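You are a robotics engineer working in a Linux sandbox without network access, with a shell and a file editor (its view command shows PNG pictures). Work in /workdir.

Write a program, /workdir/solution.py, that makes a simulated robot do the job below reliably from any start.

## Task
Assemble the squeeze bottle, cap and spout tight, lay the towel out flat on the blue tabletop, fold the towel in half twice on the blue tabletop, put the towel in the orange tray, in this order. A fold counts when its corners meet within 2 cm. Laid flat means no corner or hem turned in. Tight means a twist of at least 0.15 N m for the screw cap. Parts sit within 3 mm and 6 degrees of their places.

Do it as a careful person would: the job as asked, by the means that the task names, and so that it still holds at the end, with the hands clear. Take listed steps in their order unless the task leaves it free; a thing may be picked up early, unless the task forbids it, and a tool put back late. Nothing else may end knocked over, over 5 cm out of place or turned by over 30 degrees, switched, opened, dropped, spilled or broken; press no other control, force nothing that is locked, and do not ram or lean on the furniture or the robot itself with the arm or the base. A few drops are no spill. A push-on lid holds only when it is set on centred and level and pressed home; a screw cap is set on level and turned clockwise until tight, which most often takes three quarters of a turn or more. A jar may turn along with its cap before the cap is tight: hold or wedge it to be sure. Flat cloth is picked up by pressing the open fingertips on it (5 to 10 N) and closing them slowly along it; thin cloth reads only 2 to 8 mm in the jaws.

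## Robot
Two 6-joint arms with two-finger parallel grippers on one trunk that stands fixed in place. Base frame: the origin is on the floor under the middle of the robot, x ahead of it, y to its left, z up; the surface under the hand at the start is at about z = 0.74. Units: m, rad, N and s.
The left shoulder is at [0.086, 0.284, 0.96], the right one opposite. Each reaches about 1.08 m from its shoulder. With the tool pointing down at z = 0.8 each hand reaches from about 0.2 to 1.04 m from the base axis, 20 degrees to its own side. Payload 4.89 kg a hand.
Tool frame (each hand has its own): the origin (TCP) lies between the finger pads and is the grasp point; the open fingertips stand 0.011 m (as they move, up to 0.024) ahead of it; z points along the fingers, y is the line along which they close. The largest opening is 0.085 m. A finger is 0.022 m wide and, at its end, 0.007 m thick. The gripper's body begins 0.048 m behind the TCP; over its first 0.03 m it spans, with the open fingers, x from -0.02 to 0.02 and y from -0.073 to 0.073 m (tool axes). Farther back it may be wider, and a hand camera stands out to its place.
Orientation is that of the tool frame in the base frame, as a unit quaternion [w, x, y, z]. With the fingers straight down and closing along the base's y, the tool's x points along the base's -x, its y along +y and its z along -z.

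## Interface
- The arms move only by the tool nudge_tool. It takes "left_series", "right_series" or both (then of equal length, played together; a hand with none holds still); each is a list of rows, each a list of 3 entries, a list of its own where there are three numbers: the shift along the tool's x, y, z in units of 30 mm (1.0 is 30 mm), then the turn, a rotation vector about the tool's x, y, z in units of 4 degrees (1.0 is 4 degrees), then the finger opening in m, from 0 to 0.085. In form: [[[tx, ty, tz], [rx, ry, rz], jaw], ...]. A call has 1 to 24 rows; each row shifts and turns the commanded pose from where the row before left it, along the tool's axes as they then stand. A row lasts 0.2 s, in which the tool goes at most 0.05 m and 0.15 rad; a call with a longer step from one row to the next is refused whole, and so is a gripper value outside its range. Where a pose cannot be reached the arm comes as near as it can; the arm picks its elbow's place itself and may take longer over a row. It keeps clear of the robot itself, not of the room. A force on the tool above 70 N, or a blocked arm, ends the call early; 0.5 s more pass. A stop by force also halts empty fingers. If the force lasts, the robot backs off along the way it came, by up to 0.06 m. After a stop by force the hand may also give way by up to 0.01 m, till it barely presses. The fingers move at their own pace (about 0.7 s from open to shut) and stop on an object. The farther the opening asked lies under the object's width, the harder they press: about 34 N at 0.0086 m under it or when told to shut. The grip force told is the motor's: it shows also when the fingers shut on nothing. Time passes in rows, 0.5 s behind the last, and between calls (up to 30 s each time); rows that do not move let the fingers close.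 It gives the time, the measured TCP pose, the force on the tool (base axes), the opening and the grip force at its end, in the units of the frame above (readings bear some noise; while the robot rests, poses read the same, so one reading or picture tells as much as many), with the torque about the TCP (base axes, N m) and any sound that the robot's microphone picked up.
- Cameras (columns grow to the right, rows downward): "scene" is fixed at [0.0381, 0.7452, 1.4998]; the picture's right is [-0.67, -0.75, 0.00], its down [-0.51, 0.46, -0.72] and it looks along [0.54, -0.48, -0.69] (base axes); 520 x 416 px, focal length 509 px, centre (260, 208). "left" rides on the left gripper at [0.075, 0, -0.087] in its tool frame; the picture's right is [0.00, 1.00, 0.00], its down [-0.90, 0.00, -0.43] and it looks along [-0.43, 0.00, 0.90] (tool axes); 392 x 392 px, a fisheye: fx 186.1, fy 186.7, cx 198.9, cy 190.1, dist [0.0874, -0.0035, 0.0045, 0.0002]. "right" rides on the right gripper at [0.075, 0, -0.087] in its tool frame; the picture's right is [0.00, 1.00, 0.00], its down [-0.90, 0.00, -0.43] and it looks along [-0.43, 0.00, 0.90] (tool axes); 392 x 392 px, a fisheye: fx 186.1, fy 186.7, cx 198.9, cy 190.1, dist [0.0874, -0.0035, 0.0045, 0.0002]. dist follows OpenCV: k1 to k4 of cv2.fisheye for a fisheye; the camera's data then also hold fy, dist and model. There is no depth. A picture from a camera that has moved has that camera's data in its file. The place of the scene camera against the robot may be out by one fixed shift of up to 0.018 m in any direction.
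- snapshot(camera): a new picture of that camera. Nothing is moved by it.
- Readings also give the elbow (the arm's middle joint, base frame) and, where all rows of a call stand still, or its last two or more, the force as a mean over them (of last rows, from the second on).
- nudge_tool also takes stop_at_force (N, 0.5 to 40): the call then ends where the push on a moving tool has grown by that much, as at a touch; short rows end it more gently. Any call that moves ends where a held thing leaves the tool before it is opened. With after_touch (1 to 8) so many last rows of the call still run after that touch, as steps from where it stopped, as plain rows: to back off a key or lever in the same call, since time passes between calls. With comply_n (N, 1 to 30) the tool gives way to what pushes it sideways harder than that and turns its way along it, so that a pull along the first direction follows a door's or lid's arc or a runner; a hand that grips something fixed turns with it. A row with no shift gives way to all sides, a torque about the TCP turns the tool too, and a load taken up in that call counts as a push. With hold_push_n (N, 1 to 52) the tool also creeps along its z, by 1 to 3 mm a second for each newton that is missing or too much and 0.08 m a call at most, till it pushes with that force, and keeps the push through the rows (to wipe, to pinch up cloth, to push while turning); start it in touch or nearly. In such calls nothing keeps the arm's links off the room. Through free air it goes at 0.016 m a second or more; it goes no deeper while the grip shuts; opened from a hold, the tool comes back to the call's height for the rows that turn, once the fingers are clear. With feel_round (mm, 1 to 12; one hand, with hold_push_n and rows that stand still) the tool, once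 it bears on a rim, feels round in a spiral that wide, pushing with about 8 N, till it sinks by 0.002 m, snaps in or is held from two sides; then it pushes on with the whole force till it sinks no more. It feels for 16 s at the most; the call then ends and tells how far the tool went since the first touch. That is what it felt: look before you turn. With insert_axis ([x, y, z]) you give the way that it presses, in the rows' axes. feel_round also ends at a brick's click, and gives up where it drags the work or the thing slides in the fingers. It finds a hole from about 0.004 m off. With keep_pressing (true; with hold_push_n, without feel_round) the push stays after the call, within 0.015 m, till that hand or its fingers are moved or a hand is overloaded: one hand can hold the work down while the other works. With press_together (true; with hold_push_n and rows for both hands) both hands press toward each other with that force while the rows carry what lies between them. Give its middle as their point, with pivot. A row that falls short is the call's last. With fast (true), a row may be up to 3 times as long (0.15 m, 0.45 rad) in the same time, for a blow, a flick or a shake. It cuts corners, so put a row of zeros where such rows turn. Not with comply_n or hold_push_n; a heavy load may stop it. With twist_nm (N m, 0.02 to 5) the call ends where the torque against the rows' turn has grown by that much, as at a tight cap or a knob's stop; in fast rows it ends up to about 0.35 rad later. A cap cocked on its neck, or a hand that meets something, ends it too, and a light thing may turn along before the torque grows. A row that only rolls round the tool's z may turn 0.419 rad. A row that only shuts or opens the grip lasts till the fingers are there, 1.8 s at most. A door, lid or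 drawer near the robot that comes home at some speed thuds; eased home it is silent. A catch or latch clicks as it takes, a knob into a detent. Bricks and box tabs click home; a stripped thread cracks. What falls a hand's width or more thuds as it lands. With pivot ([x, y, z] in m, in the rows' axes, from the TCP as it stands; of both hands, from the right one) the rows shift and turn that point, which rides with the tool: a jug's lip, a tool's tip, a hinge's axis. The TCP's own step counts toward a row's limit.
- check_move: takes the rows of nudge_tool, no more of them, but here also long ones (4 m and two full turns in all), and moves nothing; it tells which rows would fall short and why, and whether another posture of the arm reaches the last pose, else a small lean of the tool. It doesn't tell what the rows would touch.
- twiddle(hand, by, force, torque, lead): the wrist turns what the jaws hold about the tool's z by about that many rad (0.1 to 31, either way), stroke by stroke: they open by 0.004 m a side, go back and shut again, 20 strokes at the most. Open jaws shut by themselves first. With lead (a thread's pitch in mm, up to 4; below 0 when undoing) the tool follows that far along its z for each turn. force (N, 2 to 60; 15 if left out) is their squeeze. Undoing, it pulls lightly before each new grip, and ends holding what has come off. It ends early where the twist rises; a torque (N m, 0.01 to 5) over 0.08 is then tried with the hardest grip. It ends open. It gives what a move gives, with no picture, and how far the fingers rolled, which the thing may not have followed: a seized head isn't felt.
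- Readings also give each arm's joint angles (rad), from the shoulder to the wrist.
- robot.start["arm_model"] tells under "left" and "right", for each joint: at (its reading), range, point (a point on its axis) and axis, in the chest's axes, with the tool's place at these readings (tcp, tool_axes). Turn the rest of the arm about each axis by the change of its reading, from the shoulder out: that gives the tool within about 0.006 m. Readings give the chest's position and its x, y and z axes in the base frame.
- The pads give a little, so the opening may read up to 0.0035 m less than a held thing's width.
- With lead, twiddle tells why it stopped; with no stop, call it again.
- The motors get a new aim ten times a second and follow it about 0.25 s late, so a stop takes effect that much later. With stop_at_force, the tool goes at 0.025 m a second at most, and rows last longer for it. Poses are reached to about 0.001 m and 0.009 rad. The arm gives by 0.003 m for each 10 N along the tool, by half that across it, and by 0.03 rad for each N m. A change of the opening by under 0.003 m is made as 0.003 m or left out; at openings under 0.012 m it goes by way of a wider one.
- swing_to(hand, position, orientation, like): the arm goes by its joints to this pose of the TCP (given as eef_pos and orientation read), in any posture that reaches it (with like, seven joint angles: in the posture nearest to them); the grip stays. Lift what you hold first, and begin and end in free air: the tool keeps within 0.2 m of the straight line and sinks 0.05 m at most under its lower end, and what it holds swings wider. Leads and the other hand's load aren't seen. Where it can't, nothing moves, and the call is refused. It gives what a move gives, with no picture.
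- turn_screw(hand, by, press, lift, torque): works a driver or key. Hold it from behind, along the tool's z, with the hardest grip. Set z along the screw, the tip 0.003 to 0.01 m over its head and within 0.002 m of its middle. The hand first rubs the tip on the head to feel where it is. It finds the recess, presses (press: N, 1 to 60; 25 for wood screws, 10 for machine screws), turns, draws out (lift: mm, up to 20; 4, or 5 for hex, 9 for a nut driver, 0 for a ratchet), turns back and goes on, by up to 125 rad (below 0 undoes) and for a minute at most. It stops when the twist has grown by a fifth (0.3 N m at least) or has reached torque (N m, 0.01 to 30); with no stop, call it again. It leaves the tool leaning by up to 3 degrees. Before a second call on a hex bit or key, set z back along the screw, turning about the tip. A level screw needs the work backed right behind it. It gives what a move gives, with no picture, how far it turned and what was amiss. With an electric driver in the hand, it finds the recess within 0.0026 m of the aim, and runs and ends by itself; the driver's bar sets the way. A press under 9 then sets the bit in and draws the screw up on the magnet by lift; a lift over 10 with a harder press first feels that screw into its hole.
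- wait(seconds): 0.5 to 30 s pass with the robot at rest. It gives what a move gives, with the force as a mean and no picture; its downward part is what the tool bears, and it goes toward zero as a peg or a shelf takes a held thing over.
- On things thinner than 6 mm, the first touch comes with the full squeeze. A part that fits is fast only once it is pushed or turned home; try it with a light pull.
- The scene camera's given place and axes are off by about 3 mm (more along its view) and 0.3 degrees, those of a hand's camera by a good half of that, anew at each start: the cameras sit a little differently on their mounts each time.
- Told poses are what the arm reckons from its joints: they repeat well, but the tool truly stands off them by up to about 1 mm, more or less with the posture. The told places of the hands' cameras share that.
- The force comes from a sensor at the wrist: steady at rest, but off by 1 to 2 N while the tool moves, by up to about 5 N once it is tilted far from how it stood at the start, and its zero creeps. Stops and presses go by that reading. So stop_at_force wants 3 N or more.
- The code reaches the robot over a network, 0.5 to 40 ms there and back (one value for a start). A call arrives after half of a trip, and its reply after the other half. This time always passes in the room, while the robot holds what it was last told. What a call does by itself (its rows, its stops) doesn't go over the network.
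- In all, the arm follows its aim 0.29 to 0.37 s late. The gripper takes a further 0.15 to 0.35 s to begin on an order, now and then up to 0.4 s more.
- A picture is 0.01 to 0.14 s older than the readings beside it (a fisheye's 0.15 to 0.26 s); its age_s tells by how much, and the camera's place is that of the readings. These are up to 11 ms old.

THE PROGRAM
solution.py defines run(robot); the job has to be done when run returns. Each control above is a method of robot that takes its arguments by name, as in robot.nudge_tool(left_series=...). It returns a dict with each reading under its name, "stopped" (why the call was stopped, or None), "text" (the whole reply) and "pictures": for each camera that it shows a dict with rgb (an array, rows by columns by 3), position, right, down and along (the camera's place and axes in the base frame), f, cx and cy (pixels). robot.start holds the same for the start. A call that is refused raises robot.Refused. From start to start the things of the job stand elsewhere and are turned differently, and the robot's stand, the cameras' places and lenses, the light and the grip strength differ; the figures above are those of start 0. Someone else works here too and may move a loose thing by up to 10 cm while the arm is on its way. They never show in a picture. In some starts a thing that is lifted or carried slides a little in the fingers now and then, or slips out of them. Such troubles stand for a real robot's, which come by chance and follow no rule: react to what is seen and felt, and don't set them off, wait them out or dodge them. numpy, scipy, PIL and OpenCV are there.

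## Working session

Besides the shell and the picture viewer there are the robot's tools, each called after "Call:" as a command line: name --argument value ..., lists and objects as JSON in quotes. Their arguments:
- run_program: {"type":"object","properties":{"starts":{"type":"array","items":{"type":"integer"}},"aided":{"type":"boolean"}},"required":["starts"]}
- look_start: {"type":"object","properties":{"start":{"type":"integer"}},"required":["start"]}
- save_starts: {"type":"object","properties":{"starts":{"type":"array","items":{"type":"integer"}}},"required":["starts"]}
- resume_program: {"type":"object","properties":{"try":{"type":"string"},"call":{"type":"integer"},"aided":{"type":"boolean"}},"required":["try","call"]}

Start 0 reads:
time: 0.0
left_eef_pos: [0.5092, 0.3693, 1.0863]
left_orientation: [0.001, 0.0, 1.0, 0.001]
left_force: [0.0, 0.0, 0.0]
left_wrist_torque: [0.0, 0.0, 0.0]
left_grip_width: 0.085
left_finger_force: 0.1
left_joint angles: [-0.188, -0.134, 0.0, 1.841, 1.707, 1.571, -0.188]
left_elbow: [0.0052, 0.4021, 1.381]
right_eef_pos: [0.4747, -0.016, 1.112]
right_orientation: [0.0, 0.0, 1.0, 0.0]
right_force: [0.0, 0.0, 0.0]
right_wrist_torque: [0.0, 0.0, 0.0]
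right_grip_width: 0.085
right_finger_force: 0.2
right_joint angles: [0.539, 0.169, 0.0, 1.464, 1.635, 1.573, 0.539]
right_elbow: [0.1179, -0.3771, 1.379]
chest position: [0.0001, -0.0, 0.9599]
chest axes: [[1.0, 0.0, 0.0], [0.0, 1.0, 0.0], [0.0, 0.0, 1.0]]
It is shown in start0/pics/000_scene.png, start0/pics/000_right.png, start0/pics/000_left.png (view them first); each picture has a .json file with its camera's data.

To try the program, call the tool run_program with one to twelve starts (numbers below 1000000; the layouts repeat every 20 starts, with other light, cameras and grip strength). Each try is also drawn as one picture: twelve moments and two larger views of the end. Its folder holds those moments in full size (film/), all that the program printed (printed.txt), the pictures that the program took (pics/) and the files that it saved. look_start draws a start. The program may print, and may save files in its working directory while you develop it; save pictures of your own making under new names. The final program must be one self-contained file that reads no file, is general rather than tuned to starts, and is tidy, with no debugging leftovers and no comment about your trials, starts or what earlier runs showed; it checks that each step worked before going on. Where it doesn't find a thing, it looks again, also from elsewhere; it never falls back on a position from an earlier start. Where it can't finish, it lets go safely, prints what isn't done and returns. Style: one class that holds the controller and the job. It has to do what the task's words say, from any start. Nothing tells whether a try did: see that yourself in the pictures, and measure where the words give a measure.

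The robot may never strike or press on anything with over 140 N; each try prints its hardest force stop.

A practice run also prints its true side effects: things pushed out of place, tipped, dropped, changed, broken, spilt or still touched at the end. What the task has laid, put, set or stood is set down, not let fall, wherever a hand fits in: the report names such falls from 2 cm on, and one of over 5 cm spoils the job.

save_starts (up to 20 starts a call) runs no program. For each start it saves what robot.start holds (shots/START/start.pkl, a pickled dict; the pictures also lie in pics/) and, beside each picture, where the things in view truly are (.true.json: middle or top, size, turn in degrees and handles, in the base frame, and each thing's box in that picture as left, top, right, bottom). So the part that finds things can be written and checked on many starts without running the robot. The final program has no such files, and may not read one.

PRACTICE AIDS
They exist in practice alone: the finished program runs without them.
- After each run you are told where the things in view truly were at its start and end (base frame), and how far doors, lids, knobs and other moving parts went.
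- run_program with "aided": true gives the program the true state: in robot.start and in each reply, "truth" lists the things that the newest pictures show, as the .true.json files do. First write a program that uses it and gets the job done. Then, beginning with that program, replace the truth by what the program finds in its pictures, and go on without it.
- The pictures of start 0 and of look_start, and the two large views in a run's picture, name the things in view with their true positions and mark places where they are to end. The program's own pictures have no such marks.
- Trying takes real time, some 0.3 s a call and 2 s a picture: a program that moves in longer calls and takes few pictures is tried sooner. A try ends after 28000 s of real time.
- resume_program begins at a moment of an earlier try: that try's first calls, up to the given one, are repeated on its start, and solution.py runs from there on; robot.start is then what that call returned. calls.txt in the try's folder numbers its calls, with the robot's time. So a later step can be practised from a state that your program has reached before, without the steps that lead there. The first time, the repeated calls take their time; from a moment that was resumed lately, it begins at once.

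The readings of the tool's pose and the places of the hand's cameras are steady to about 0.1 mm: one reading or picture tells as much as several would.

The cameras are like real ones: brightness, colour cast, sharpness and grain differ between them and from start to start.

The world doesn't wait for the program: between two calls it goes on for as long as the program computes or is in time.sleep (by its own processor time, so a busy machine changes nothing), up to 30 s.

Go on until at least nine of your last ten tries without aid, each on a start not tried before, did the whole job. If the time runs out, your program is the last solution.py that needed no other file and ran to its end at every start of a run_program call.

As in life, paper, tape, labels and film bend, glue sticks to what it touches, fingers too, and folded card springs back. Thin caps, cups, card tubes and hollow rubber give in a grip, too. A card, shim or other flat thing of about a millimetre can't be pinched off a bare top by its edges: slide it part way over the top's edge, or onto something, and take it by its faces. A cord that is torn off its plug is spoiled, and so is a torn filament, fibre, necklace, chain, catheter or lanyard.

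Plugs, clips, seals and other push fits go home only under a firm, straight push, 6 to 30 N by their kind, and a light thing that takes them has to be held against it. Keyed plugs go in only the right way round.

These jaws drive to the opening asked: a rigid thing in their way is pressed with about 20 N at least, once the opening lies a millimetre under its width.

```bash
cd /workdir; ls -laR . | head -50; cat start0/pics/*.json; nproc; free -g; python3 -c "import numpy, scipy, cv2, PIL; print(numpy.__version__, scipy.__version__, cv2.__version__, PIL.__version__)"; python3 --version; pip list 2>/dev/null
```

```text
.:
total 16
drwxr-xr-x  4 agent agent 4096 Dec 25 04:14 .
drwxr-xr-x 22 root  root  4096 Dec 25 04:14 ..
drwxr-xr-x  2 agent agent 4096 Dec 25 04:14 pics
drwxr-xr-x  3 agent agent 4096 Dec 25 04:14 start0

./pics:
total 8
drwxr-xr-x 2 agent agent 4096 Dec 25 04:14 .
drwxr-xr-x 4 agent agent 4096 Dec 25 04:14 ..

./start0:
total 12
drwxr-xr-x 3 agent agent 4096 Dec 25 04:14 .
drwxr-xr-x 4 agent agent 4096 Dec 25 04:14 ..
drwxr-xr-x 2 agent agent 4096 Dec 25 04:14 pics

./start0/pics:
total 832
drwxr-xr-x 2 agent agent   4096 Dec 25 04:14 .
drwxr-xr-x 3 agent agent   4096 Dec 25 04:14 ..
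-rw-r--r-- 1 agent agent    270 Jan  1  1970 000_left.json
-rw-r--r-- 1 agent agent 240159 Jan  1  1970 000_left.png
-rw-r--r-- 1 agent agent    273 Jan  1  1970 000_right.json
-rw-r--r-- 1 agent agent 215883 Jan  1  1970 000_right.png
-rw-r--r-- 1 agent agent    198 Jan  1  1970 000_scene.json
-rw-r--r-- 1 agent agent 371948 Jan  1  1970 000_scene.png
{"position": [0.4342, 0.3697, 1.1729], "right": [0.0017, 1.0, 0.0002], "down": [0.902, -0.0016, 0.4318], "along": [0.4318, -0.0005, -0.902], "f": 186.1, "cx": 198.9, "cy": 190.1, "fy": 186.7, "dist": [0.0874, -0.0035, 0.0045, 0.0002], "model": "fisheye", "age_s": 0.242}{"position": [0.3987, -0.0153, 1.199], "right": [0.0018, 1.0, -0.0007], "down": [0.9022, -0.0012, 0.4312], "along": [0.4312, -0.0014, -0.9022], "f": 186.1, "cx": 198.9, "cy": 190.1, "fy": 186.7, "dist": [0.0874, -0.0035, 0.0045, 0.0002], "model": "fisheye", "age_s": 0.197}{"position": [0.0381, 0.7452, 1.4998], "right": [-0.6663, -0.7457, 0.0], "down": [-0.514, 0.4592, -0.7245], "along": [0.5403, -0.4827, -0.6892], "f": 509.3, "cx": 260.0, "cy": 208.0, "age_s": 0.032}2
               total        used        free      shared  buff/cache   available
Mem:               3           0           3           0           0           3
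Swap:              0           0           0
2.3.5 1.16.1 4.12.0 12.3.0
Python 3.13.15
```

View /workdir/start0/pics/000_scene.png

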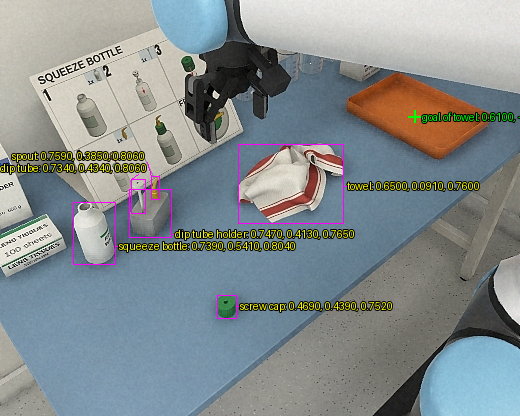

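View /workdir/start0/pics/000_right.png

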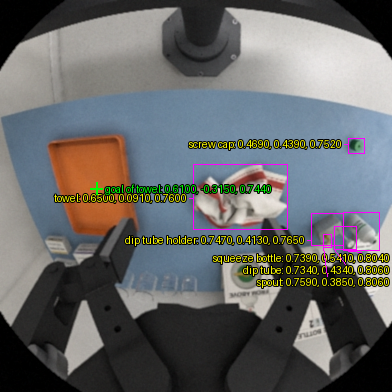

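View /workdir/start0/pics/000_left.png

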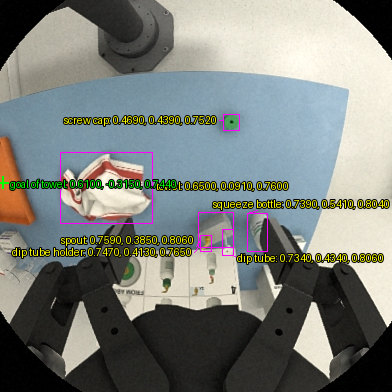

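Call:
save_starts --starts '[0,1,2,3,4,5,6,7,8,9,10,11,12,13,14,15,16,17,18,19]'

```text
shots/0: start.pkl, pics/000_scene.true.json, pics/000_right.true.json, pics/000_left.true.json
shots/1: start.pkl, pics/000_scene.true.json, pics/000_right.true.json, pics/000_left.true.json
shots/2: start.pkl, pics/000_scene.true.json, pics/000_right.true.json, pics/000_left.true.json
shots/3: start.pkl, pics/000_scene.true.json, pics/000_right.true.json, pics/000_left.true.json
shots/4: start.pkl, pics/000_scene.true.json, pics/000_right.true.json, pics/000_left.true.json
shots/5: start.pkl, pics/000_scene.true.json, pics/000_right.true.json, pics/000_left.true.json
shots/6: start.pkl, pics/000_scene.true.json, pics/000_right.true.json, pics/000_left.true.json
shots/7: start.pkl, pics/000_scene.true.json, pics/000_right.true.json, pics/000_left.true.json
shots/8: start.pkl, pics/000_scene.true.json, pics/000_right.true.json, pics/000_left.true.json
shots/9: start.pkl, pics/000_scene.true.json, pics/000_right.true.json, pics/000_left.true.json
shots/10: start.pkl, pics/000_scene.true.json, pics/000_right.true.json, pics/000_left.true.json
shots/11: start.pkl, pics/000_scene.true.json, pics/000_right.true.json, pics/000_left.true.json
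shots/12: start.pkl, pics/000_scene.true.json, pics/000_right.true.json, pics/000_left.true.json
shots/13: start.pkl, pics/000_scene.true.json, pics/000_right.true.json, pics/000_left.true.json
shots/14: start.pkl, pics/000_scene.true.json, pics/000_right.true.json, pics/000_left.true.json
shots/15: start.pkl, pics/000_scene.true.json, pics/000_right.true.json, pics/000_left.true.json
shots/16: start.pkl, pics/000_scene.true.json, pics/000_right.true.json, pics/000_left.true.json
shots/17: start.pkl, pics/000_scene.true.json, pics/000_right.true.json, pics/000_left.true.json
shots/18: start.pkl, pics/000_scene.true.json, pics/000_right.true.json, pics/000_left.true.json
shots/19: start.pkl, pics/000_scene.true.json, pics/000_right.true.json, pics/000_left.true.json
```

```bash
cd /workdir; ls -R shots/0; cat shots/0/pics/000_scene.true.json; echo; python3 -c "
import pickle
d=pickle.load(open('shots/0/start.pkl','rb'))
for k,v in d.items():
    if k=='pictures':
        for c,p in v.items(): print(c,{a:(b if a!='rgb' else b.shape) for a,b in p.items()})
    else: print(k,repr(v))
"
mkdir -p tmp; python3 -c "
from PIL import Image
for g in range(4):
    W=Image.new('RGB',(520*3,416*2))
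    for i in range(5):
        W.paste(Image.open(f'shots/{g*5+i}/pics/000_scene.png'),((i%3)*520,(i//3)*416))
    W.save(f'tmp/sc{g}.png')
"
```

```text
shots/0:
pics
start.pkl

shots/0/pics:
000_left.json
000_left.png
000_left.true.json
000_right.json
000_right.png
000_right.true.json
000_scene.json
000_scene.png
000_scene.true.json
{"time_s": 0.0, "things": [{"name": "squeeze bottle", "centre": [0.739, 0.541, 0.804], "size": [0.057, 0.057, 0.128], "yaw": -37.0, "tilt": 0, "foot_top_z": [0.74, 0.868], "box": [73, 202, 115, 264]}, {"name": "dip tube", "centre": [0.734, 0.434, 0.806], "size": [0.024, 0.024, 0.12], "yaw": -59.0, "tilt": 0, "foot_top_z": [0.746, 0.866], "box": [131, 179, 145, 213]}, {"name": "screw cap", "centre": [0.469, 0.439, 0.752], "size": [0.033, 0.033, 0.025], "yaw": -122.0, "tilt": 0, "foot_top_z": [0.74, 0.765], "box": [217, 295, 236, 318]}, {"name": "spout", "centre": [0.759, 0.385, 0.806], "size": [0.03, 0.013, 0.05], "yaw": -59.0, "tilt": 0, "foot_top_z": [0.781, 0.831], "box": [151, 176, 159, 199]}, {"name": "towel", "centre": [0.65, 0.091, 0.76], "corners": [[0.576, 0.231, 0.741], [0.606, -0.022, 0.742], [0.722, 0.026, 0.758], [0.681, 0.235, 0.744]], "top_z": 0.804, "own_corners": [[0.599, 0.023, 0.741], [0.655, -0.021, 0.743], [0.639, 0.209, 0.741], [0.576, 0.231, 0.741]], "lies_open": 0.28, "box": [238, 144, 343, 223]}, {"name": "blue tabletop", "top": [0.72, 0.05, 0.74], "size": [1.38, 0.7], "yaw": 90.0}, {"name": "tray", "top": [0.61, -0.315, 0.744], "size": [0.219, 0.294], "yaw": -90.0}, {"name": "dip tube holder", "centre": [0.747, 0.413, 0.765], "size": [0.084, 0.052, 0.05], "yaw": -59.0, "tilt": 0, "foot_top_z": [0.74, 0.79], "box": [129, 189, 171, 237]}]}
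stopped None
text 'time: 0.0\nleft_eef_pos: [0.5092, 0.3693, 1.0863]\nleft_orientation: [0.001, 0.0, 1.0, 0.001]\nleft_force: [0.0, 0.0, 0.0]\nleft_wrist_torque: [0.0, 0.0, 0.0]\nleft_grip_width: 0.085\nleft_finger_force: 0.1\nleft_joint angles: [-0.188, -0.134, 0.0, 1.841, 1.707, 1.571, -0.188]\nleft_elbow: [0.0052, 0.4021, 1.381]\nright_eef_pos: [0.4747, -0.016, 1.112]\nright_orientation: [0.0, 0.0, 1.0, 0.0]\nright_force: [0.0, 0.0, 0.0]\nright_wrist_torque: [0.0, 0.0, 0.0]\nright_grip_width: 0.085\nright_finger_force: 0.2\nright_joint angles: [0.539, 0.169, 0.0, 1.464, 1.635, 1.573, 0.539]\nright_elbow: [0.1179, -0.3771, 1.379]\nchest position: [0.0001, -0.0, 0.9599]\nchest axes: [[1.0, 0.0, 0.0], [0.0, 1.0, 0.0], [0.0, 0.0, 1.0]]'
time 0.0
left_eef_pos [0.5092, 0.3693, 1.0863]
left_orientation [0.001, 0.0, 1.0, 0.001]
left_force [0.0, 0.0, 0.0]
left_wrist_torque [0.0, 0.0, 0.0]
left_grip_width 0.085
left_finger_force 0.1
left_joint angles [-0.188, -0.134, 0.0, 1.841, 1.707, 1.571, -0.188]
left_elbow [0.0052, 0.4021, 1.381]
right_eef_pos [0.4747, -0.016, 1.112]
right_orientation [0.0, 0.0, 1.0, 0.0]
right_force [0.0, 0.0, 0.0]
right_wrist_torque [0.0, 0.0, 0.0]
right_grip_width 0.085
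right_finger_force 0.2
right_joint angles [0.539, 0.169, 0.0, 1.464, 1.635, 1.573, 0.539]
right_elbow [0.1179, -0.3771, 1.379]
chest position [0.0001, -0.0, 0.9599]
chest axes [[1.0, 0.0, 0.0], [0.0, 1.0, 0.0], [0.0, 0.0, 1.0]]
scene {'position': array([0.0381, 0.7452, 1.4998]), 'right': array([-0.6663, -0.7457,  0.    ]), 'down': array([-0.514 ,  0.4592, -0.7245]), 'along': array([ 0.5403, -0.4827, -0.6892]), 'f': 509.3, 'cx': 260.0, 'cy': 208.0, 'age_s': 0.032, 'rgb': (416, 520, 3)}
right {'position': array([ 0.3987, -0.0153,  1.199 ]), 'right': array([ 1.8e-03,  1.0e+00, -7.0e-04]), 'down': array([ 0.9022, -0.0012,  0.4312]), 'along': array([ 0.4312, -0.0014, -0.9022]), 'f': 186.1, 'cx': 198.9, 'cy': 190.1, 'fy': 186.7, 'dist': array([ 0.0874, -0.0035,  0.0045,  0.0002]), 'model': 'fisheye', 'age_s': 0.197, 'rgb': (392, 392, 3)}
left {'position': array([0.4342, 0.3697, 1.1729]), 'right': array([1.7e-03, 1.0e+00, 2.0e-04]), 'down': array([ 0.902 , -0.0016,  0.4318]), 'along': array([ 4.318e-01, -5.000e-04, -9.020e-01]), 'f': 186.1, 'cx': 198.9, 'cy': 190.1, 'fy': 186.7, 'dist': array([ 0.0874, -0.0035,  0.0045,  0.0002]), 'model': 'fisheye', 'age_s': 0.242, 'rgb': (392, 392, 3)}
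arm_model {'left': {'at': [-0.18815, -0.13422, 0.0, 1.84062, 1.70746, 1.57149, -0.18867], 'range': [[-2.96706, 2.96706], [-1.65806, 1.95477], [0.0, 0.0], [0.03491, 2.86234], [-1.15192, 4.76475], [-2.96706, 2.96706], [-3.05433, 3.05433]], 'point': [[0.06, 0.42, 0.0], [0.0858, 0.2844, 0.0], [0.0858, 0.2844, 0.0], [0.0054, 0.4025, 0.4212], [0.387, 0.4751, 0.3682], [0.4107, 0.3504, 0.3682], [0.5091, 0.3691, 0.2683]], 'axis': [[0.0, 0.0, -1.0], [-0.187, 0.9824, 0.0], [0.0, 0.0, 0.0], [-0.187, 0.9824, 0.0], [0.187, -0.9824, 0.0], [0.9824, 0.187, 0.0012], [-0.0011, -0.0009, 1.0]], 'slides': [False, False, False, False, False, False, False], 'tcp': [0.5092, 0.3693, 0.1263], 'tool_axes': [[-1.0, 0.0006, -0.0011], [0.0006, 1.0, 0.0009], [0.0011, 0.0009, -1.0]]}, 'right': {'at': [0.53931, 0.16947, 0.0, 1.46503, 1.63485, 1.57167, 0.53983], 'range': [[-2.96706, 2.96706], [-1.65806, 1.95477], [0.0, 0.0], [0.03491, 2.86234], [-1.15192, 4.76475], [-2.96706, 2.96706], [-3.05433, 3.05433]], 'point': [[0.06, -0.42, 0.0], [-0.0109, -0.3016, 0.0], [-0.0109, -0.3016, 0.0], [0.1179, -0.3772, 0.4189], [0.4536, -0.1763, 0.394], [0.3884, -0.0673, 0.394], [0.4743, -0.016, 0.294]], 'axis': [[0.0, 0.0, 1.0], [-0.5135, 0.8581, 0.0], [0.0, 0.0, 0.0], [-0.5135, 0.8581, 0.0], [0.5135, -0.8581, 0.0], [-0.8581, -0.5135, -0.0004], [0.0008, -0.0006, -1.0]], 'slides': [False, False, False, False, False, False, False], 'tcp': [0.4744, -0.0161, 0.152], 'tool_axes': [[-1.0, 0.0007, -0.0008], [0.0007, 1.0, -0.0006], [0.0008, -0.0006, -1.0]]}}
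```

View /workdir/tmp/sc0.png

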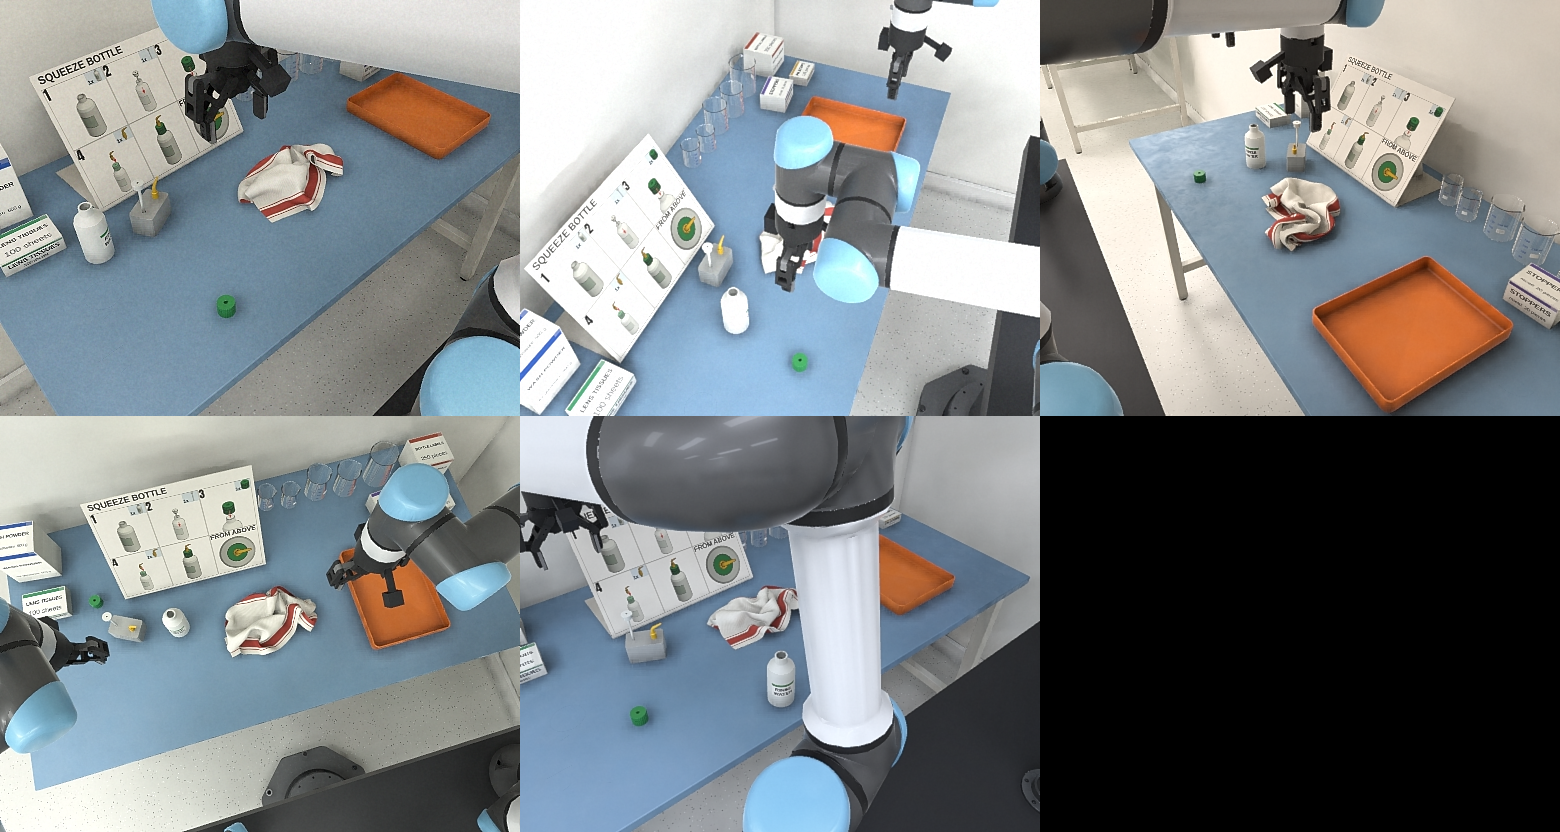

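View /workdir/tmp/sc1.png

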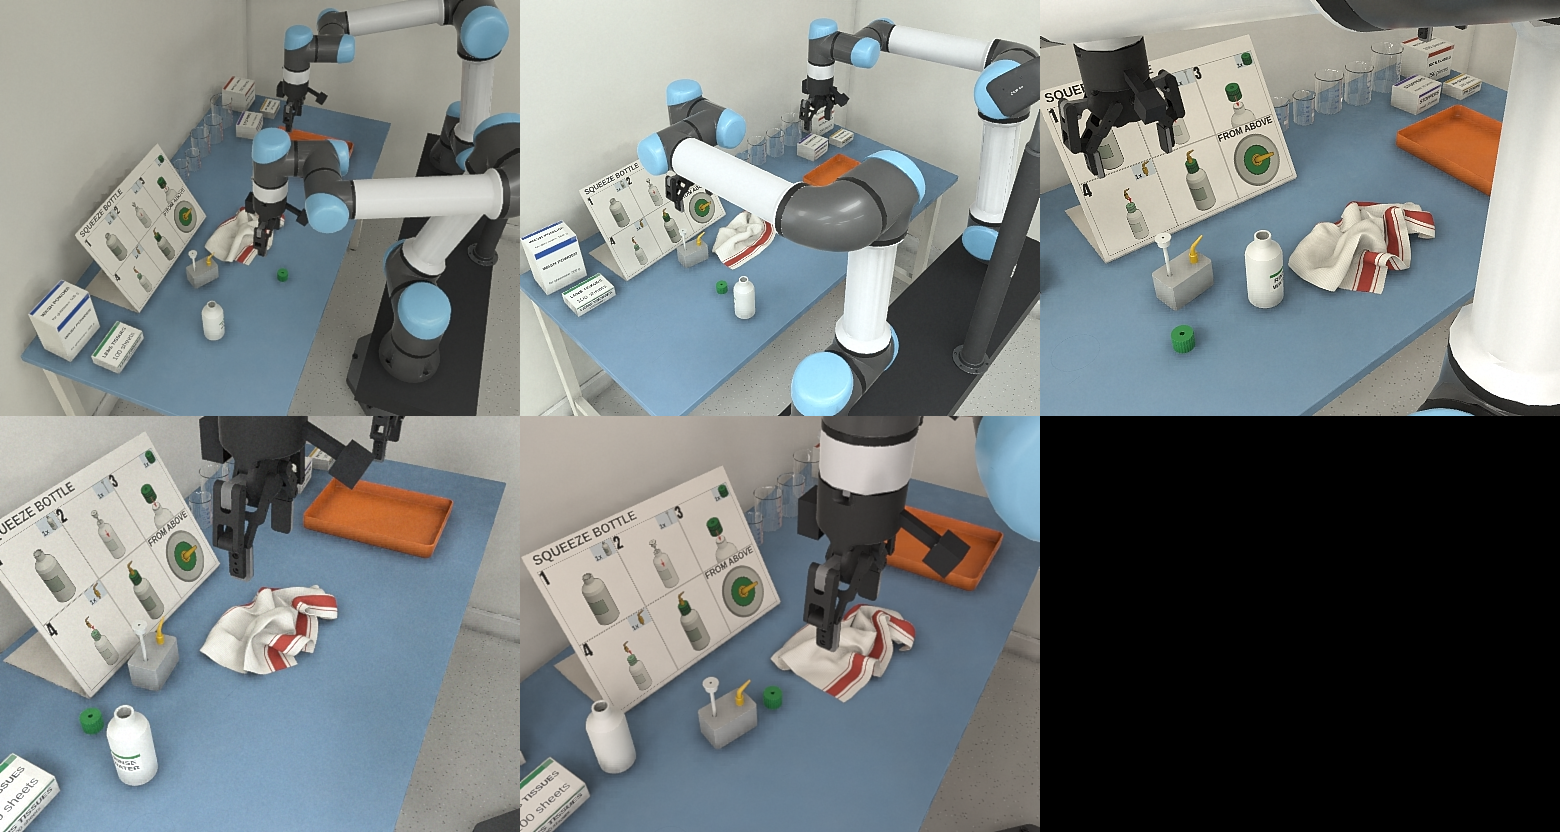

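```bash
cd /workdir; python3 -c "
import json,pickle
for s in range(20):
    th={}
    for c in ['scene','left','right']:
        for t in json.load(open(f'shots/{s}/pics/000_{c}.true.json'))['things']:
            th.setdefault(t['name'],t)
    d=pickle.load(open(f'shots/{s}/start.pkl','rb'))
    print('--',s,d['left_eef_pos'],d['right_eef_pos'],d['pictures']['scene']['position'], d['chest position'])
    for n,t in th.items():
        if n=='towel': print('  ',n,t['centre'],t['top_z'],t['lies_open'])
        else: print('  ',n,t.get('centre',t.get('top')),t['size'],t['yaw'])
"
```

```text
-- 0 [0.5092, 0.3693, 1.0863] [0.4747, -0.016, 1.112] [0.0381 0.7452 1.4998] [0.0001, -0.0, 0.9599]
   squeeze bottle [0.739, 0.541, 0.804] [0.057, 0.057, 0.128] -37.0
   dip tube [0.734, 0.434, 0.806] [0.024, 0.024, 0.12] -59.0
   screw cap [0.469, 0.439, 0.752] [0.033, 0.033, 0.025] -122.0
   spout [0.759, 0.385, 0.806] [0.03, 0.013, 0.05] -59.0
   towel [0.65, 0.091, 0.76] 0.804 0.28
   blue tabletop [0.72, 0.05, 0.74] [1.38, 0.7] 90.0
   tray [0.61, -0.315, 0.744] [0.219, 0.294] -90.0
   dip tube holder [0.747, 0.413, 0.765] [0.084, 0.052, 0.05] -59.0
-- 1 [0.5559, 0.3178, 1.0945] [0.5169, -0.2162, 1.1129] [0.3687 0.8573 1.8946] [-0.0001, 0.0001, 0.96]
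   squeeze bottle [0.709, 0.279, 0.804] [0.057, 0.057, 0.128] -47.0
   dip tube [0.813, 0.19, 0.806] [0.024, 0.024, 0.12] -91.0
   screw cap [0.541, 0.322, 0.752] [0.033, 0.033, 0.025] -48.0
   spout [0.808, 0.135, 0.806] [0.03, 0.013, 0.05] -91.0
   towel [0.66, -0.019, 0.758] 0.809 0.26
   blue tabletop [0.77, -0.05, 0.74] [1.38, 0.7] 90.0
   tray [0.66, -0.415, 0.744] [0.219, 0.294] -90.0
   orange tray [0.66, -0.415, 0.757] [0.225, 0.3, 0.035] -90.0
   dip tube holder [0.813, 0.166, 0.765] [0.084, 0.052, 0.05] -91.0
-- 2 [0.5864, 0.3595, 1.1111] [0.5563, -0.066, 1.0701] [ 0.1309 -0.7443  1.4304] [-0.0001, 0.0001, 0.96]
   squeeze bottle [0.644, 0.335, 0.804] [0.057, 0.057, 0.128] -56.0
   dip tube [0.761, 0.293, 0.806] [0.024, 0.024, 0.12] -125.0
   screw cap [0.47, 0.34, 0.752] [0.033, 0.033, 0.025] -121.0
   spout [0.727, 0.251, 0.806] [0.03, 0.013, 0.05] -125.0
   towel [0.616, 0.037, 0.759] 0.804 0.29
   blue tabletop [0.72, 0.0, 0.74] [1.38, 0.7] 90.0
   tray [0.61, -0.365, 0.744] [0.219, 0.294] -90.0
   dip tube holder [0.747, 0.273, 0.765] [0.084, 0.052, 0.05] -125.0
   orange tray [0.61, -0.365, 0.757] [0.225, 0.3, 0.035] -90.0
-- 3 [0.5359, 0.4491, 1.1335] [0.5512, -0.1021, 1.1306] [0.3184 0.1661 1.867 ] [-0.0001, -0.0001, 0.96]
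   squeeze bottle [0.677, 0.298, 0.804] [0.057, 0.057, 0.128] -96.0
   dip tube [0.717, 0.455, 0.806] [0.024, 0.024, 0.12] -117.0
   screw cap [0.815, 0.508, 0.752] [0.033, 0.033, 0.025] 92.0
   spout [0.688, 0.408, 0.806] [0.03, 0.013, 0.05] -117.0
   towel [0.629, 0.038, 0.758] 0.802 0.27
   blue tabletop [0.72, 0.05, 0.74] [1.38, 0.7] 90.0
   tray [0.61, -0.315, 0.744] [0.219, 0.294] -90.0
   dip tube holder [0.706, 0.433, 0.765] [0.084, 0.052, 0.05] -117.0
   orange tray [0.61, -0.315, 0.757] [0.225, 0.3, 0.035] -90.0
-- 4 [0.6347, 0.4698, 1.0693] [0.4723, -0.0394, 1.1148] [-0.1342  0.583   1.5024] [-0.0, -0.0001, 0.9601]
   squeeze bottle [0.379, 0.202, 0.804] [0.057, 0.057, 0.128] -117.0
   dip tube [0.682, 0.395, 0.806] [0.024, 0.024, 0.12] -114.0
   screw cap [0.503, 0.467, 0.752] [0.033, 0.033, 0.025] -27.0
   spout [0.657, 0.347, 0.806] [0.03, 0.013, 0.05] -114.0
   towel [0.626, 0.058, 0.757] 0.795 0.26
   blue tabletop [0.67, 0.05, 0.74] [1.38, 0.7] 90.0
   tray [0.56, -0.315, 0.744] [0.219, 0.294] -90.0
   dip tube holder [0.673, 0.373, 0.765] [0.084, 0.052, 0.05] -114.0
   lens tissues carton [0.79, 0.64, 0.757] [0.12, 0.08, 0.035] -93.0
   squeeze bottle leaflet [0.871, 0.215, 0.873] [0.42, 0.193, 0.265] -88.0
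   wash powder carton [0.93, 0.65, 0.82] [0.125, 0.09, 0.16] -96.0
-- 5 [0.4413, 0.4278, 1.1036] [0.552, -0.0979, 1.0603] [0.1371 1.2805 2.0949] [0.0002, -0.0, 0.9599]
   squeeze bottle [0.573, 0.496, 0.804] [0.057, 0.057, 0.128] -69.0
   dip tube [0.697, 0.352, 0.806] [0.024, 0.024, 0.12] -124.0
   screw cap [0.459, 0.248, 0.752] [0.033, 0.033, 0.025] -114.0
   spout [0.663, 0.309, 0.806] [0.03, 0.013, 0.05] -124.0
   towel [0.618, 0.1, 0.757] 0.806 0.3
   blue tabletop [0.67, 0.05, 0.74] [1.38, 0.7] 90.0
   tray [0.56, -0.315, 0.744] [0.219, 0.294] -90.0
   orange tray [0.56, -0.315, 0.757] [0.225, 0.3, 0.035] -90.0
   dip tube holder [0.684, 0.332, 0.765] [0.084, 0.052, 0.05] -124.0
-- 6 [0.5635, 0.2917, 1.128] [0.5849, -0.2065, 1.1262] [-0.3346  0.9755  1.9612] [0.0, 0.0002, 0.9599]
   squeeze bottle [0.474, 0.227, 0.804] [0.057, 0.057, 0.128] 119.0
   dip tube [0.753, 0.202, 0.806] [0.024, 0.024, 0.12] -101.0
   screw cap [0.584, 0.212, 0.752] [0.033, 0.033, 0.025] -165.0
   spout [0.738, 0.15, 0.806] [0.03, 0.013, 0.05] -101.0
   towel [0.701, -0.038, 0.757] 0.804 0.3
   blue tabletop [0.72, -0.1, 0.74] [1.38, 0.7] 90.0
   tray [0.61, -0.465, 0.744] [0.219, 0.294] -90.0
   dip tube holder [0.748, 0.179, 0.765] [0.084, 0.052, 0.05] -101.0
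-- 7 [0.5792, 0.3972, 1.0294] [0.5409, -0.1481, 1.0803] [-0.0214  0.6145  1.4086] [0.0001, -0.0001, 0.9598]
   squeeze bottle [0.511, 0.254, 0.804] [0.057, 0.057, 0.128] -60.0
   dip tube [0.602, 0.369, 0.806] [0.024, 0.024, 0.12] -80.0
   screw cap [0.508, 0.405, 0.752] [0.033, 0.033, 0.025] -54.0
   spout [0.608, 0.315, 0.806] [0.03, 0.013, 0.05] -80.0
   towel [0.502, 0.027, 0.758] 0.807 0.29
   blue tabletop [0.67, 0.0, 0.74] [1.38, 0.7] 90.0
   tray [0.56, -0.365, 0.744] [0.219, 0.294] -90.0
   dip tube holder [0.606, 0.346, 0.765] [0.084, 0.052, 0.05] -80.0
   squeeze bottle leaflet [0.842, 0.21, 0.873] [0.42, 0.193, 0.265] -90.0
   lens tissues carton [0.79, 0.59, 0.757] [0.12, 0.08, 0.035] -93.0
   orange tray [0.56, -0.365, 0.757] [0.225, 0.3, 0.035] -90.0
-- 8 [0.6049, 0.4335, 1.1302] [0.6139, -0.0789, 1.029] [0.4116 0.8511 1.441 ] [0.0, 0.0001, 0.9601]
   squeeze bottle [0.769, 0.507, 0.804] [0.057, 0.057, 0.128] -169.0
   dip tube [0.853, 0.354, 0.806] [0.024, 0.024, 0.12] -82.0
   screw cap [0.878, 0.471, 0.752] [0.033, 0.033, 0.025] 98.0
   spout [0.856, 0.299, 0.806] [0.03, 0.013, 0.05] -82.0
   towel [0.715, 0.13, 0.758] 0.804 0.27
   blue tabletop [0.77, 0.05, 0.74] [1.38, 0.7] 90.0
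   tray [0.66, -0.315, 0.744] [0.219, 0.294] -90.0
   orange tray [0.66, -0.315, 0.757] [0.225, 0.3, 0.035] -90.0
-- 9 [0.4326, 0.4167, 1.1191] [0.5599, -0.0163, 1.0845] [0.2667 0.82   1.48  ] [0.0, -0.0001, 0.9599]
   squeeze bottle [0.759, 0.513, 0.804] [0.057, 0.057, 0.128] 81.0
   dip tube [0.654, 0.391, 0.806] [0.024, 0.024, 0.12] -110.0
   screw cap [0.613, 0.284, 0.752] [0.033, 0.033, 0.025] 175.0
   spout [0.632, 0.342, 0.806] [0.03, 0.013, 0.05] -110.0
   towel [0.557, 0.077, 0.758] 0.807 0.28
   blue tabletop [0.67, 0.05, 0.74] [1.38, 0.7] 90.0
   tray [0.56, -0.315, 0.744] [0.219, 0.294] -90.0
   dip tube holder [0.646, 0.369, 0.765] [0.084, 0.052, 0.05] -110.0
-- 10 [0.5133, 0.4811, 1.1237] [0.5605, 0.0182, 1.0945] [0.2435 0.1011 1.8671] [-0.0001, 0.0, 0.9601]
   squeeze bottle [0.512, 0.364, 0.804] [0.057, 0.057, 0.128] -92.0
   dip tube [0.74, 0.384, 0.806] [0.024, 0.024, 0.12] -88.0
   screw cap [0.547, 0.563, 0.752] [0.033, 0.033, 0.025] -125.0
   spout [0.738, 0.33, 0.806] [0.03, 0.013, 0.05] -88.0
   towel [0.538, 0.097, 0.758] 0.805 0.28
   blue tabletop [0.67, 0.1, 0.74] [1.38, 0.7] 90.0
   tray [0.56, -0.265, 0.744] [0.219, 0.294] -90.0
   dip tube holder [0.741, 0.36, 0.765] [0.084, 0.052, 0.05] -88.0
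   orange tray [0.56, -0.265, 0.757] [0.225, 0.3, 0.035] -90.0
-- 11 [0.5739, 0.5189, 1.0853] [0.4736, -0.0285, 1.1086] [ 0.2796 -0.6622  1.4816] [0.0, 0.0002, 0.9602]
   squeeze bottle [0.563, 0.45, 0.804] [0.057, 0.057, 0.128] 16.0
   dip tube [0.825, 0.409, 0.806] [0.024, 0.024, 0.12] -76.0
   screw cap [0.699, 0.416, 0.752] [0.033, 0.033, 0.025] -53.0
   spout [0.835, 0.355, 0.806] [0.03, 0.013, 0.05] -76.0
   towel [0.66, 0.14, 0.759] 0.806 0.23
   blue tabletop [0.77, 0.1, 0.74] [1.38, 0.7] 90.0
   tray [0.66, -0.265, 0.744] [0.219, 0.294] -90.0
   dip tube holder [0.831, 0.385, 0.765] [0.084, 0.052, 0.05] -76.0
-- 12 [0.535, 0.384, 1.1171] [0.6149, -0.1506, 1.0457] [0.3811 0.6514 1.9534] [-0.0001, -0.0001, 0.96]
   squeeze bottle [0.69, 0.318, 0.804] [0.057, 0.057, 0.128] -126.0
   dip tube [0.871, 0.258, 0.806] [0.024, 0.024, 0.12] -72.0
   screw cap [0.824, 0.367, 0.752] [0.033, 0.033, 0.025] -108.0
   spout [0.884, 0.205, 0.806] [0.03, 0.013, 0.05] -72.0
   towel [0.685, 0.089, 0.757] 0.8 0.3
   blue tabletop [0.82, 0.0, 0.74] [1.38, 0.7] 90.0
   tray [0.71, -0.365, 0.744] [0.219, 0.294] -90.0
   orange tray [0.71, -0.365, 0.757] [0.225, 0.3, 0.035] -90.0
-- 13 [0.6658, 0.3436, 1.0845] [0.5406, -0.1468, 1.0676] [0.2627 0.1816 2.1457] [-0.0, 0.0, 0.96]
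   squeeze bottle [0.606, 0.296, 0.804] [0.057, 0.057, 0.128] 128.0
   dip tube [0.806, 0.298, 0.806] [0.024, 0.024, 0.12] -103.0
   screw cap [0.717, 0.259, 0.752] [0.033, 0.033, 0.025] 17.0
   spout [0.79, 0.246, 0.806] [0.03, 0.013, 0.05] -103.0
   towel [0.679, 0.034, 0.758] 0.8 0.26
   blue tabletop [0.77, -0.05, 0.74] [1.38, 0.7] 90.0
   tray [0.66, -0.415, 0.744] [0.219, 0.294] -90.0
   dip tube holder [0.8, 0.275, 0.765] [0.084, 0.052, 0.05] -103.0
   orange tray [0.66, -0.415, 0.757] [0.225, 0.3, 0.035] -90.0
   squeeze bottle leaflet [0.985, 0.183, 0.873] [0.42, 0.193, 0.265] -96.0
   lens tissues carton [0.89, 0.54, 0.757] [0.12, 0.08, 0.035] -93.0
-- 14 [0.4878, 0.5484, 1.1048] [0.5599, -0.0344, 1.0804] [0.3369 0.2272 1.8538] [-0.0, -0.0001, 0.9601]
   squeeze bottle [0.553, 0.513, 0.804] [0.057, 0.057, 0.128] -150.0
   dip tube [0.71, 0.377, 0.806] [0.024, 0.024, 0.12] -89.0
   screw cap [0.5, 0.299, 0.752] [0.033, 0.033, 0.025] 158.0
   spout [0.707, 0.323, 0.806] [0.03, 0.013, 0.05] -89.0
   towel [0.548, 0.145, 0.758] 0.805 0.29
   blue tabletop [0.67, 0.1, 0.74] [1.38, 0.7] 90.0
   tray [0.56, -0.265, 0.744] [0.219, 0.294] -90.0
   orange tray [0.56, -0.265, 0.757] [0.225, 0.3, 0.035] -90.0
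-- 15 [0.5264, 0.3439, 1.0627] [0.5528, -0.0924, 1.1059] [ 0.3821 -0.009   1.8388] [-0.0001, -0.0001, 0.9599]
   squeeze bottle [0.523, 0.213, 0.804] [0.057, 0.057, 0.128] -120.0
   dip tube [0.766, 0.285, 0.806] [0.024, 0.024, 0.12] -106.0
   screw cap [0.563, 0.328, 0.752] [0.033, 0.033, 0.025] 133.0
   spout [0.747, 0.234, 0.806] [0.03, 0.013, 0.05] -106.0
   towel [0.645, -0.003, 0.761] 0.812 0.24
   blue tabletop [0.72, 0.0, 0.74] [1.38, 0.7] 90.0
   tray [0.61, -0.365, 0.744] [0.219, 0.294] -90.0
   dip tube holder [0.759, 0.262, 0.765] [0.084, 0.052, 0.05] -106.0
-- 16 [0.5536, 0.377, 1.0383] [0.4739, -0.0233, 1.0982] [-0.065  -0.5578  1.3831] [0.0, 0.0001, 0.96]
   squeeze bottle [0.542, 0.478, 0.804] [0.057, 0.057, 0.128] 86.0
   dip tube [0.705, 0.334, 0.806] [0.024, 0.024, 0.12] -99.0
   screw cap [0.521, 0.327, 0.752] [0.033, 0.033, 0.025] 121.0
   spout [0.693, 0.281, 0.806] [0.03, 0.013, 0.05] -99.0
   towel [0.616, 0.048, 0.759] 0.805 0.27
   blue tabletop [0.67, 0.05, 0.74] [1.38, 0.7] 90.0
   tray [0.56, -0.315, 0.744] [0.219, 0.294] -90.0
   dip tube holder [0.701, 0.311, 0.765] [0.084, 0.052, 0.05] -99.0
   squeeze bottle leaflet [0.886, 0.255, 0.873] [0.42, 0.193, 0.265] -97.0
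-- 17 [0.5662, 0.3278, 1.0692] [0.6059, -0.2775, 1.0734] [ 0.2735 -0.0648  1.8776] [0.0002, -0.0001, 0.96]
   squeeze bottle [0.404, 0.158, 0.804] [0.057, 0.057, 0.128] -83.0
   dip tube [0.75, 0.197, 0.806] [0.024, 0.024, 0.12] -86.0
   screw cap [0.536, 0.298, 0.752] [0.033, 0.033, 0.025] -101.0
   spout [0.749, 0.142, 0.806] [0.03, 0.013, 0.05] -86.0
   towel [0.577, -0.051, 0.756] 0.795 0.26
   blue tabletop [0.67, -0.1, 0.74] [1.38, 0.7] 90.0
   tray [0.56, -0.465, 0.744] [0.219, 0.294] -90.0
   orange tray [0.56, -0.465, 0.757] [0.225, 0.3, 0.035] -90.0
   dip tube holder [0.751, 0.173, 0.765] [0.084, 0.052, 0.05] -86.0
   lens tissues carton [0.79, 0.49, 0.757] [0.12, 0.08, 0.035] -93.0
   washed small beaker [0.928, -0.27, 0.776] [0.055, 0.054, 0.071] -99.0
-- 18 [0.5163, 0.3421, 1.0942] [0.5182, -0.214, 1.1068] [ 0.4238 -0.1162  1.8609] [0.0001, -0.0001, 0.9601]
   squeeze bottle [0.613, 0.221, 0.804] [0.057, 0.057, 0.128] -1.0
   dip tube [0.803, 0.286, 0.806] [0.024, 0.024, 0.12] -84.0
   screw cap [0.551, 0.282, 0.752] [0.033, 0.033, 0.025] 87.0
   spout [0.805, 0.232, 0.806] [0.03, 0.013, 0.05] -84.0
   towel [0.66, -0.02, 0.758] 0.807 0.28
   blue tabletop [0.77, -0.05, 0.74] [1.38, 0.7] 90.0
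   tray [0.66, -0.415, 0.744] [0.219, 0.294] -90.0
   orange tray [0.66, -0.415, 0.757] [0.225, 0.3, 0.035] -90.0
   dip tube holder [0.805, 0.262, 0.765] [0.084, 0.052, 0.05] -84.0
-- 19 [0.7026, 0.3597, 1.0342] [0.6642, -0.3423, 1.0329] [ 0.4214 -0.1444  1.8777] [-0.0001, 0.0002, 0.9599]
   squeeze bottle [0.539, 0.102, 0.804] [0.057, 0.057, 0.128] -130.0
   dip tube [0.756, 0.256, 0.806] [0.024, 0.024, 0.12] -60.0
   screw cap [0.916, 0.267, 0.752] [0.033, 0.033, 0.025] -115.0
   spout [0.78, 0.207, 0.806] [0.03, 0.013, 0.05] -60.0
   towel [0.704, -0.059, 0.757] 0.796 0.26
   blue tabletop [0.82, -0.1, 0.74] [1.38, 0.7] 90.0
   tray [0.71, -0.465, 0.744] [0.219, 0.294] -90.0
   dip tube holder [0.768, 0.235, 0.765] [0.084, 0.052, 0.05] -60.0
   orange tray [0.71, -0.465, 0.757] [0.225, 0.3, 0.035] -90.0
   lens tissues carton [0.94, 0.49, 0.757] [0.12, 0.08, 0.035] -93.0
```

```bash
cd /workdir; python3 -c "
from PIL import Image
a=Image.open('shots/9/pics/000_scene.png').crop((0,40,300,380)).resize((1200,1360),Image.LANCZOS); a.save('tmp/z.png')
for g in [2,3]: pass
"; cat shots/1/pics/000_scene.true.json | python3 -m json.tool | head -0; for s in 1 4 7; do python3 -c "
import json
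for t in json.load(open('shots/$s/pics/000_left.true.json'))['things']: print(t)
"; done
```

```text
{'name': 'squeeze bottle', 'centre': [0.709, 0.279, 0.804], 'size': [0.057, 0.057, 0.128], 'yaw': -47.0, 'tilt': 0, 'foot_top_z': [0.74, 0.868], 'box': [170, 186, 197, 228]}
{'name': 'dip tube', 'centre': [0.813, 0.19, 0.806], 'size': [0.024, 0.024, 0.12], 'yaw': -91.0, 'tilt': 0, 'foot_top_z': [0.746, 0.866], 'box': [141, 236, 155, 261]}
{'name': 'screw cap', 'centre': [0.541, 0.322, 0.752], 'size': [0.033, 0.033, 0.025], 'yaw': -48.0, 'tilt': 0, 'foot_top_z': [0.74, 0.765], 'box': [194, 124, 210, 139]}
{'name': 'spout', 'centre': [0.808, 0.135, 0.806], 'size': [0.03, 0.013, 0.05], 'yaw': -91.0, 'tilt': 0, 'foot_top_z': [0.781, 0.831]}
{'name': 'towel', 'centre': [0.66, -0.019, 0.758], 'corners': [[0.566, -0.089, 0.75], [0.724, -0.092, 0.758], [0.7, 0.131, 0.741], [0.619, 0.098, 0.741]], 'top_z': 0.809, 'own_corners': [[0.591, -0.079, 0.741], [0.664, -0.137, 0.741], [0.642, 0.078, 0.741], [0.619, 0.098, 0.741]], 'lies_open': 0.26, 'box': [42, 145, 132, 212]}
{'name': 'blue tabletop', 'top': [0.77, -0.05, 0.74], 'size': [1.38, 0.7], 'yaw': 90.0}
{'name': 'tray', 'top': [0.66, -0.415, 0.744], 'size': [0.219, 0.294], 'yaw': -90.0}
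{'name': 'orange tray', 'centre': [0.66, -0.415, 0.757], 'size': [0.225, 0.3, 0.035], 'yaw': -90.0, 'tilt': 0, 'foot_top_z': [0.74, 0.775], 'box': [-36, 133, 32, 225]}
{'name': 'dip tube holder', 'centre': [0.813, 0.166, 0.765], 'size': [0.084, 0.052, 0.05], 'yaw': -91.0, 'tilt': 0, 'foot_top_z': [0.74, 0.79], 'box': [136, 219, 164, 245]}
{'name': 'squeeze bottle', 'centre': [0.379, 0.202, 0.804], 'size': [0.057, 0.057, 0.128], 'yaw': -117.0, 'tilt': 0, 'foot_top_z': [0.74, 0.868], 'box': [13, -11, 102, 68]}
{'name': 'dip tube', 'centre': [0.682, 0.395, 0.806], 'size': [0.024, 0.024, 0.12], 'yaw': -114.0, 'tilt': 0, 'foot_top_z': [0.746, 0.866], 'box': [148, 167, 164, 189]}
{'name': 'screw cap', 'centre': [0.503, 0.467, 0.752], 'size': [0.033, 0.033, 0.025], 'yaw': -27.0, 'tilt': 0, 'foot_top_z': [0.74, 0.765], 'box': [189, 69, 206, 88]}
{'name': 'spout', 'centre': [0.657, 0.347, 0.806], 'size': [0.03, 0.013, 0.05], 'yaw': -114.0, 'tilt': 0, 'foot_top_z': [0.781, 0.831], 'box': [126, 155, 145, 165]}
{'name': 'towel', 'centre': [0.626, 0.058, 0.757], 'corners': [[0.561, 0.201, 0.741], [0.58, -0.061, 0.741], [0.693, -0.003, 0.763], [0.684, 0.21, 0.741]], 'top_z': 0.795, 'own_corners': [[0.571, -0.016, 0.741], [0.641, -0.055, 0.749], [0.626, 0.189, 0.741], [0.561, 0.201, 0.741]], 'lies_open': 0.26, 'box': [1, 104, 99, 178]}
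{'name': 'blue tabletop', 'top': [0.67, 0.05, 0.74], 'size': [1.38, 0.7], 'yaw': 90.0}
{'name': 'tray', 'top': [0.56, -0.315, 0.744], 'size': [0.219, 0.294], 'yaw': -90.0}
{'name': 'dip tube holder', 'centre': [0.673, 0.373, 0.765], 'size': [0.084, 0.052, 0.05], 'yaw': -114.0, 'tilt': 0, 'foot_top_z': [0.74, 0.79], 'box': [130, 141, 177, 182]}
{'name': 'lens tissues carton', 'centre': [0.79, 0.64, 0.757], 'size': [0.12, 0.08, 0.035], 'yaw': -93.0, 'tilt': 0, 'foot_top_z': [0.74, 0.775], 'box': [239, 187, 292, 223]}
{'name': 'squeeze bottle leaflet', 'centre': [0.871, 0.215, 0.873], 'size': [0.42, 0.193, 0.265], 'yaw': -88.0, 'tilt': 0, 'foot_top_z': [0.74, 1.005], 'box': [-5, 194, 187, 336]}
{'name': 'wash powder carton', 'centre': [0.93, 0.65, 0.82], 'size': [0.125, 0.09, 0.16], 'yaw': -96.0, 'tilt': 0, 'foot_top_z': [0.74, 0.9], 'box': [234, 228, 287, 300]}
{'name': 'squeeze bottle', 'centre': [0.511, 0.254, 0.804], 'size': [0.057, 0.057, 0.128], 'yaw': -60.0, 'tilt': 0, 'foot_top_z': [0.74, 0.868], 'box': [83, 91, 141, 134]}
{'name': 'dip tube', 'centre': [0.602, 0.369, 0.806], 'size': [0.024, 0.024, 0.12], 'yaw': -80.0, 'tilt': 0, 'foot_top_z': [0.746, 0.866], 'box': [170, 158, 187, 183]}
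{'name': 'screw cap', 'centre': [0.508, 0.405, 0.752], 'size': [0.033, 0.033, 0.025], 'yaw': -54.0, 'tilt': 0, 'foot_top_z': [0.74, 0.765], 'box': [193, 97, 212, 116]}
{'name': 'spout', 'centre': [0.608, 0.315, 0.806], 'size': [0.03, 0.013, 0.05], 'yaw': -80.0, 'tilt': 0, 'foot_top_z': [0.781, 0.831], 'box': [140, 159, 161, 172]}
{'name': 'towel', 'centre': [0.502, 0.027, 0.758], 'corners': [[0.396, 0.106, 0.741], [0.468, -0.095, 0.741], [0.541, -0.086, 0.743], [0.545, 0.18, 0.744]], 'top_z': 0.807, 'own_corners': [[0.456, -0.05, 0.741], [0.541, -0.086, 0.743], [0.49, 0.156, 0.741], [0.396, 0.106, 0.741]], 'lies_open': 0.29, 'box': [-12, 55, 106, 162]}
{'name': 'blue tabletop', 'top': [0.67, 0.0, 0.74], 'size': [1.38, 0.7], 'yaw': 90.0}
{'name': 'tray', 'top': [0.56, -0.365, 0.744], 'size': [0.219, 0.294], 'yaw': -90.0}
{'name': 'dip tube holder', 'centre': [0.606, 0.346, 0.765], 'size': [0.084, 0.052, 0.05], 'yaw': -80.0, 'tilt': 0, 'foot_top_z': [0.74, 0.79], 'box': [145, 140, 195, 178]}
{'name': 'squeeze bottle leaflet', 'centre': [0.842, 0.21, 0.873], 'size': [0.42, 0.193, 0.265], 'yaw': -90.0, 'tilt': 0, 'foot_top_z': [0.74, 1.005], 'box': [28, 208, 211, 359]}
{'name': 'lens tissues carton', 'centre': [0.79, 0.59, 0.757], 'size': [0.12, 0.08, 0.035], 'yaw': -93.0, 'tilt': 0, 'foot_top_z': [0.74, 0.775], 'box': [247, 211, 303, 248]}
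{'name': 'orange tray', 'centre': [0.56, -0.365, 0.757], 'size': [0.225, 0.3, 0.035], 'yaw': -90.0, 'tilt': 0, 'foot_top_z': [0.74, 0.775], 'box': [-37, 98, 6, 202]}
```

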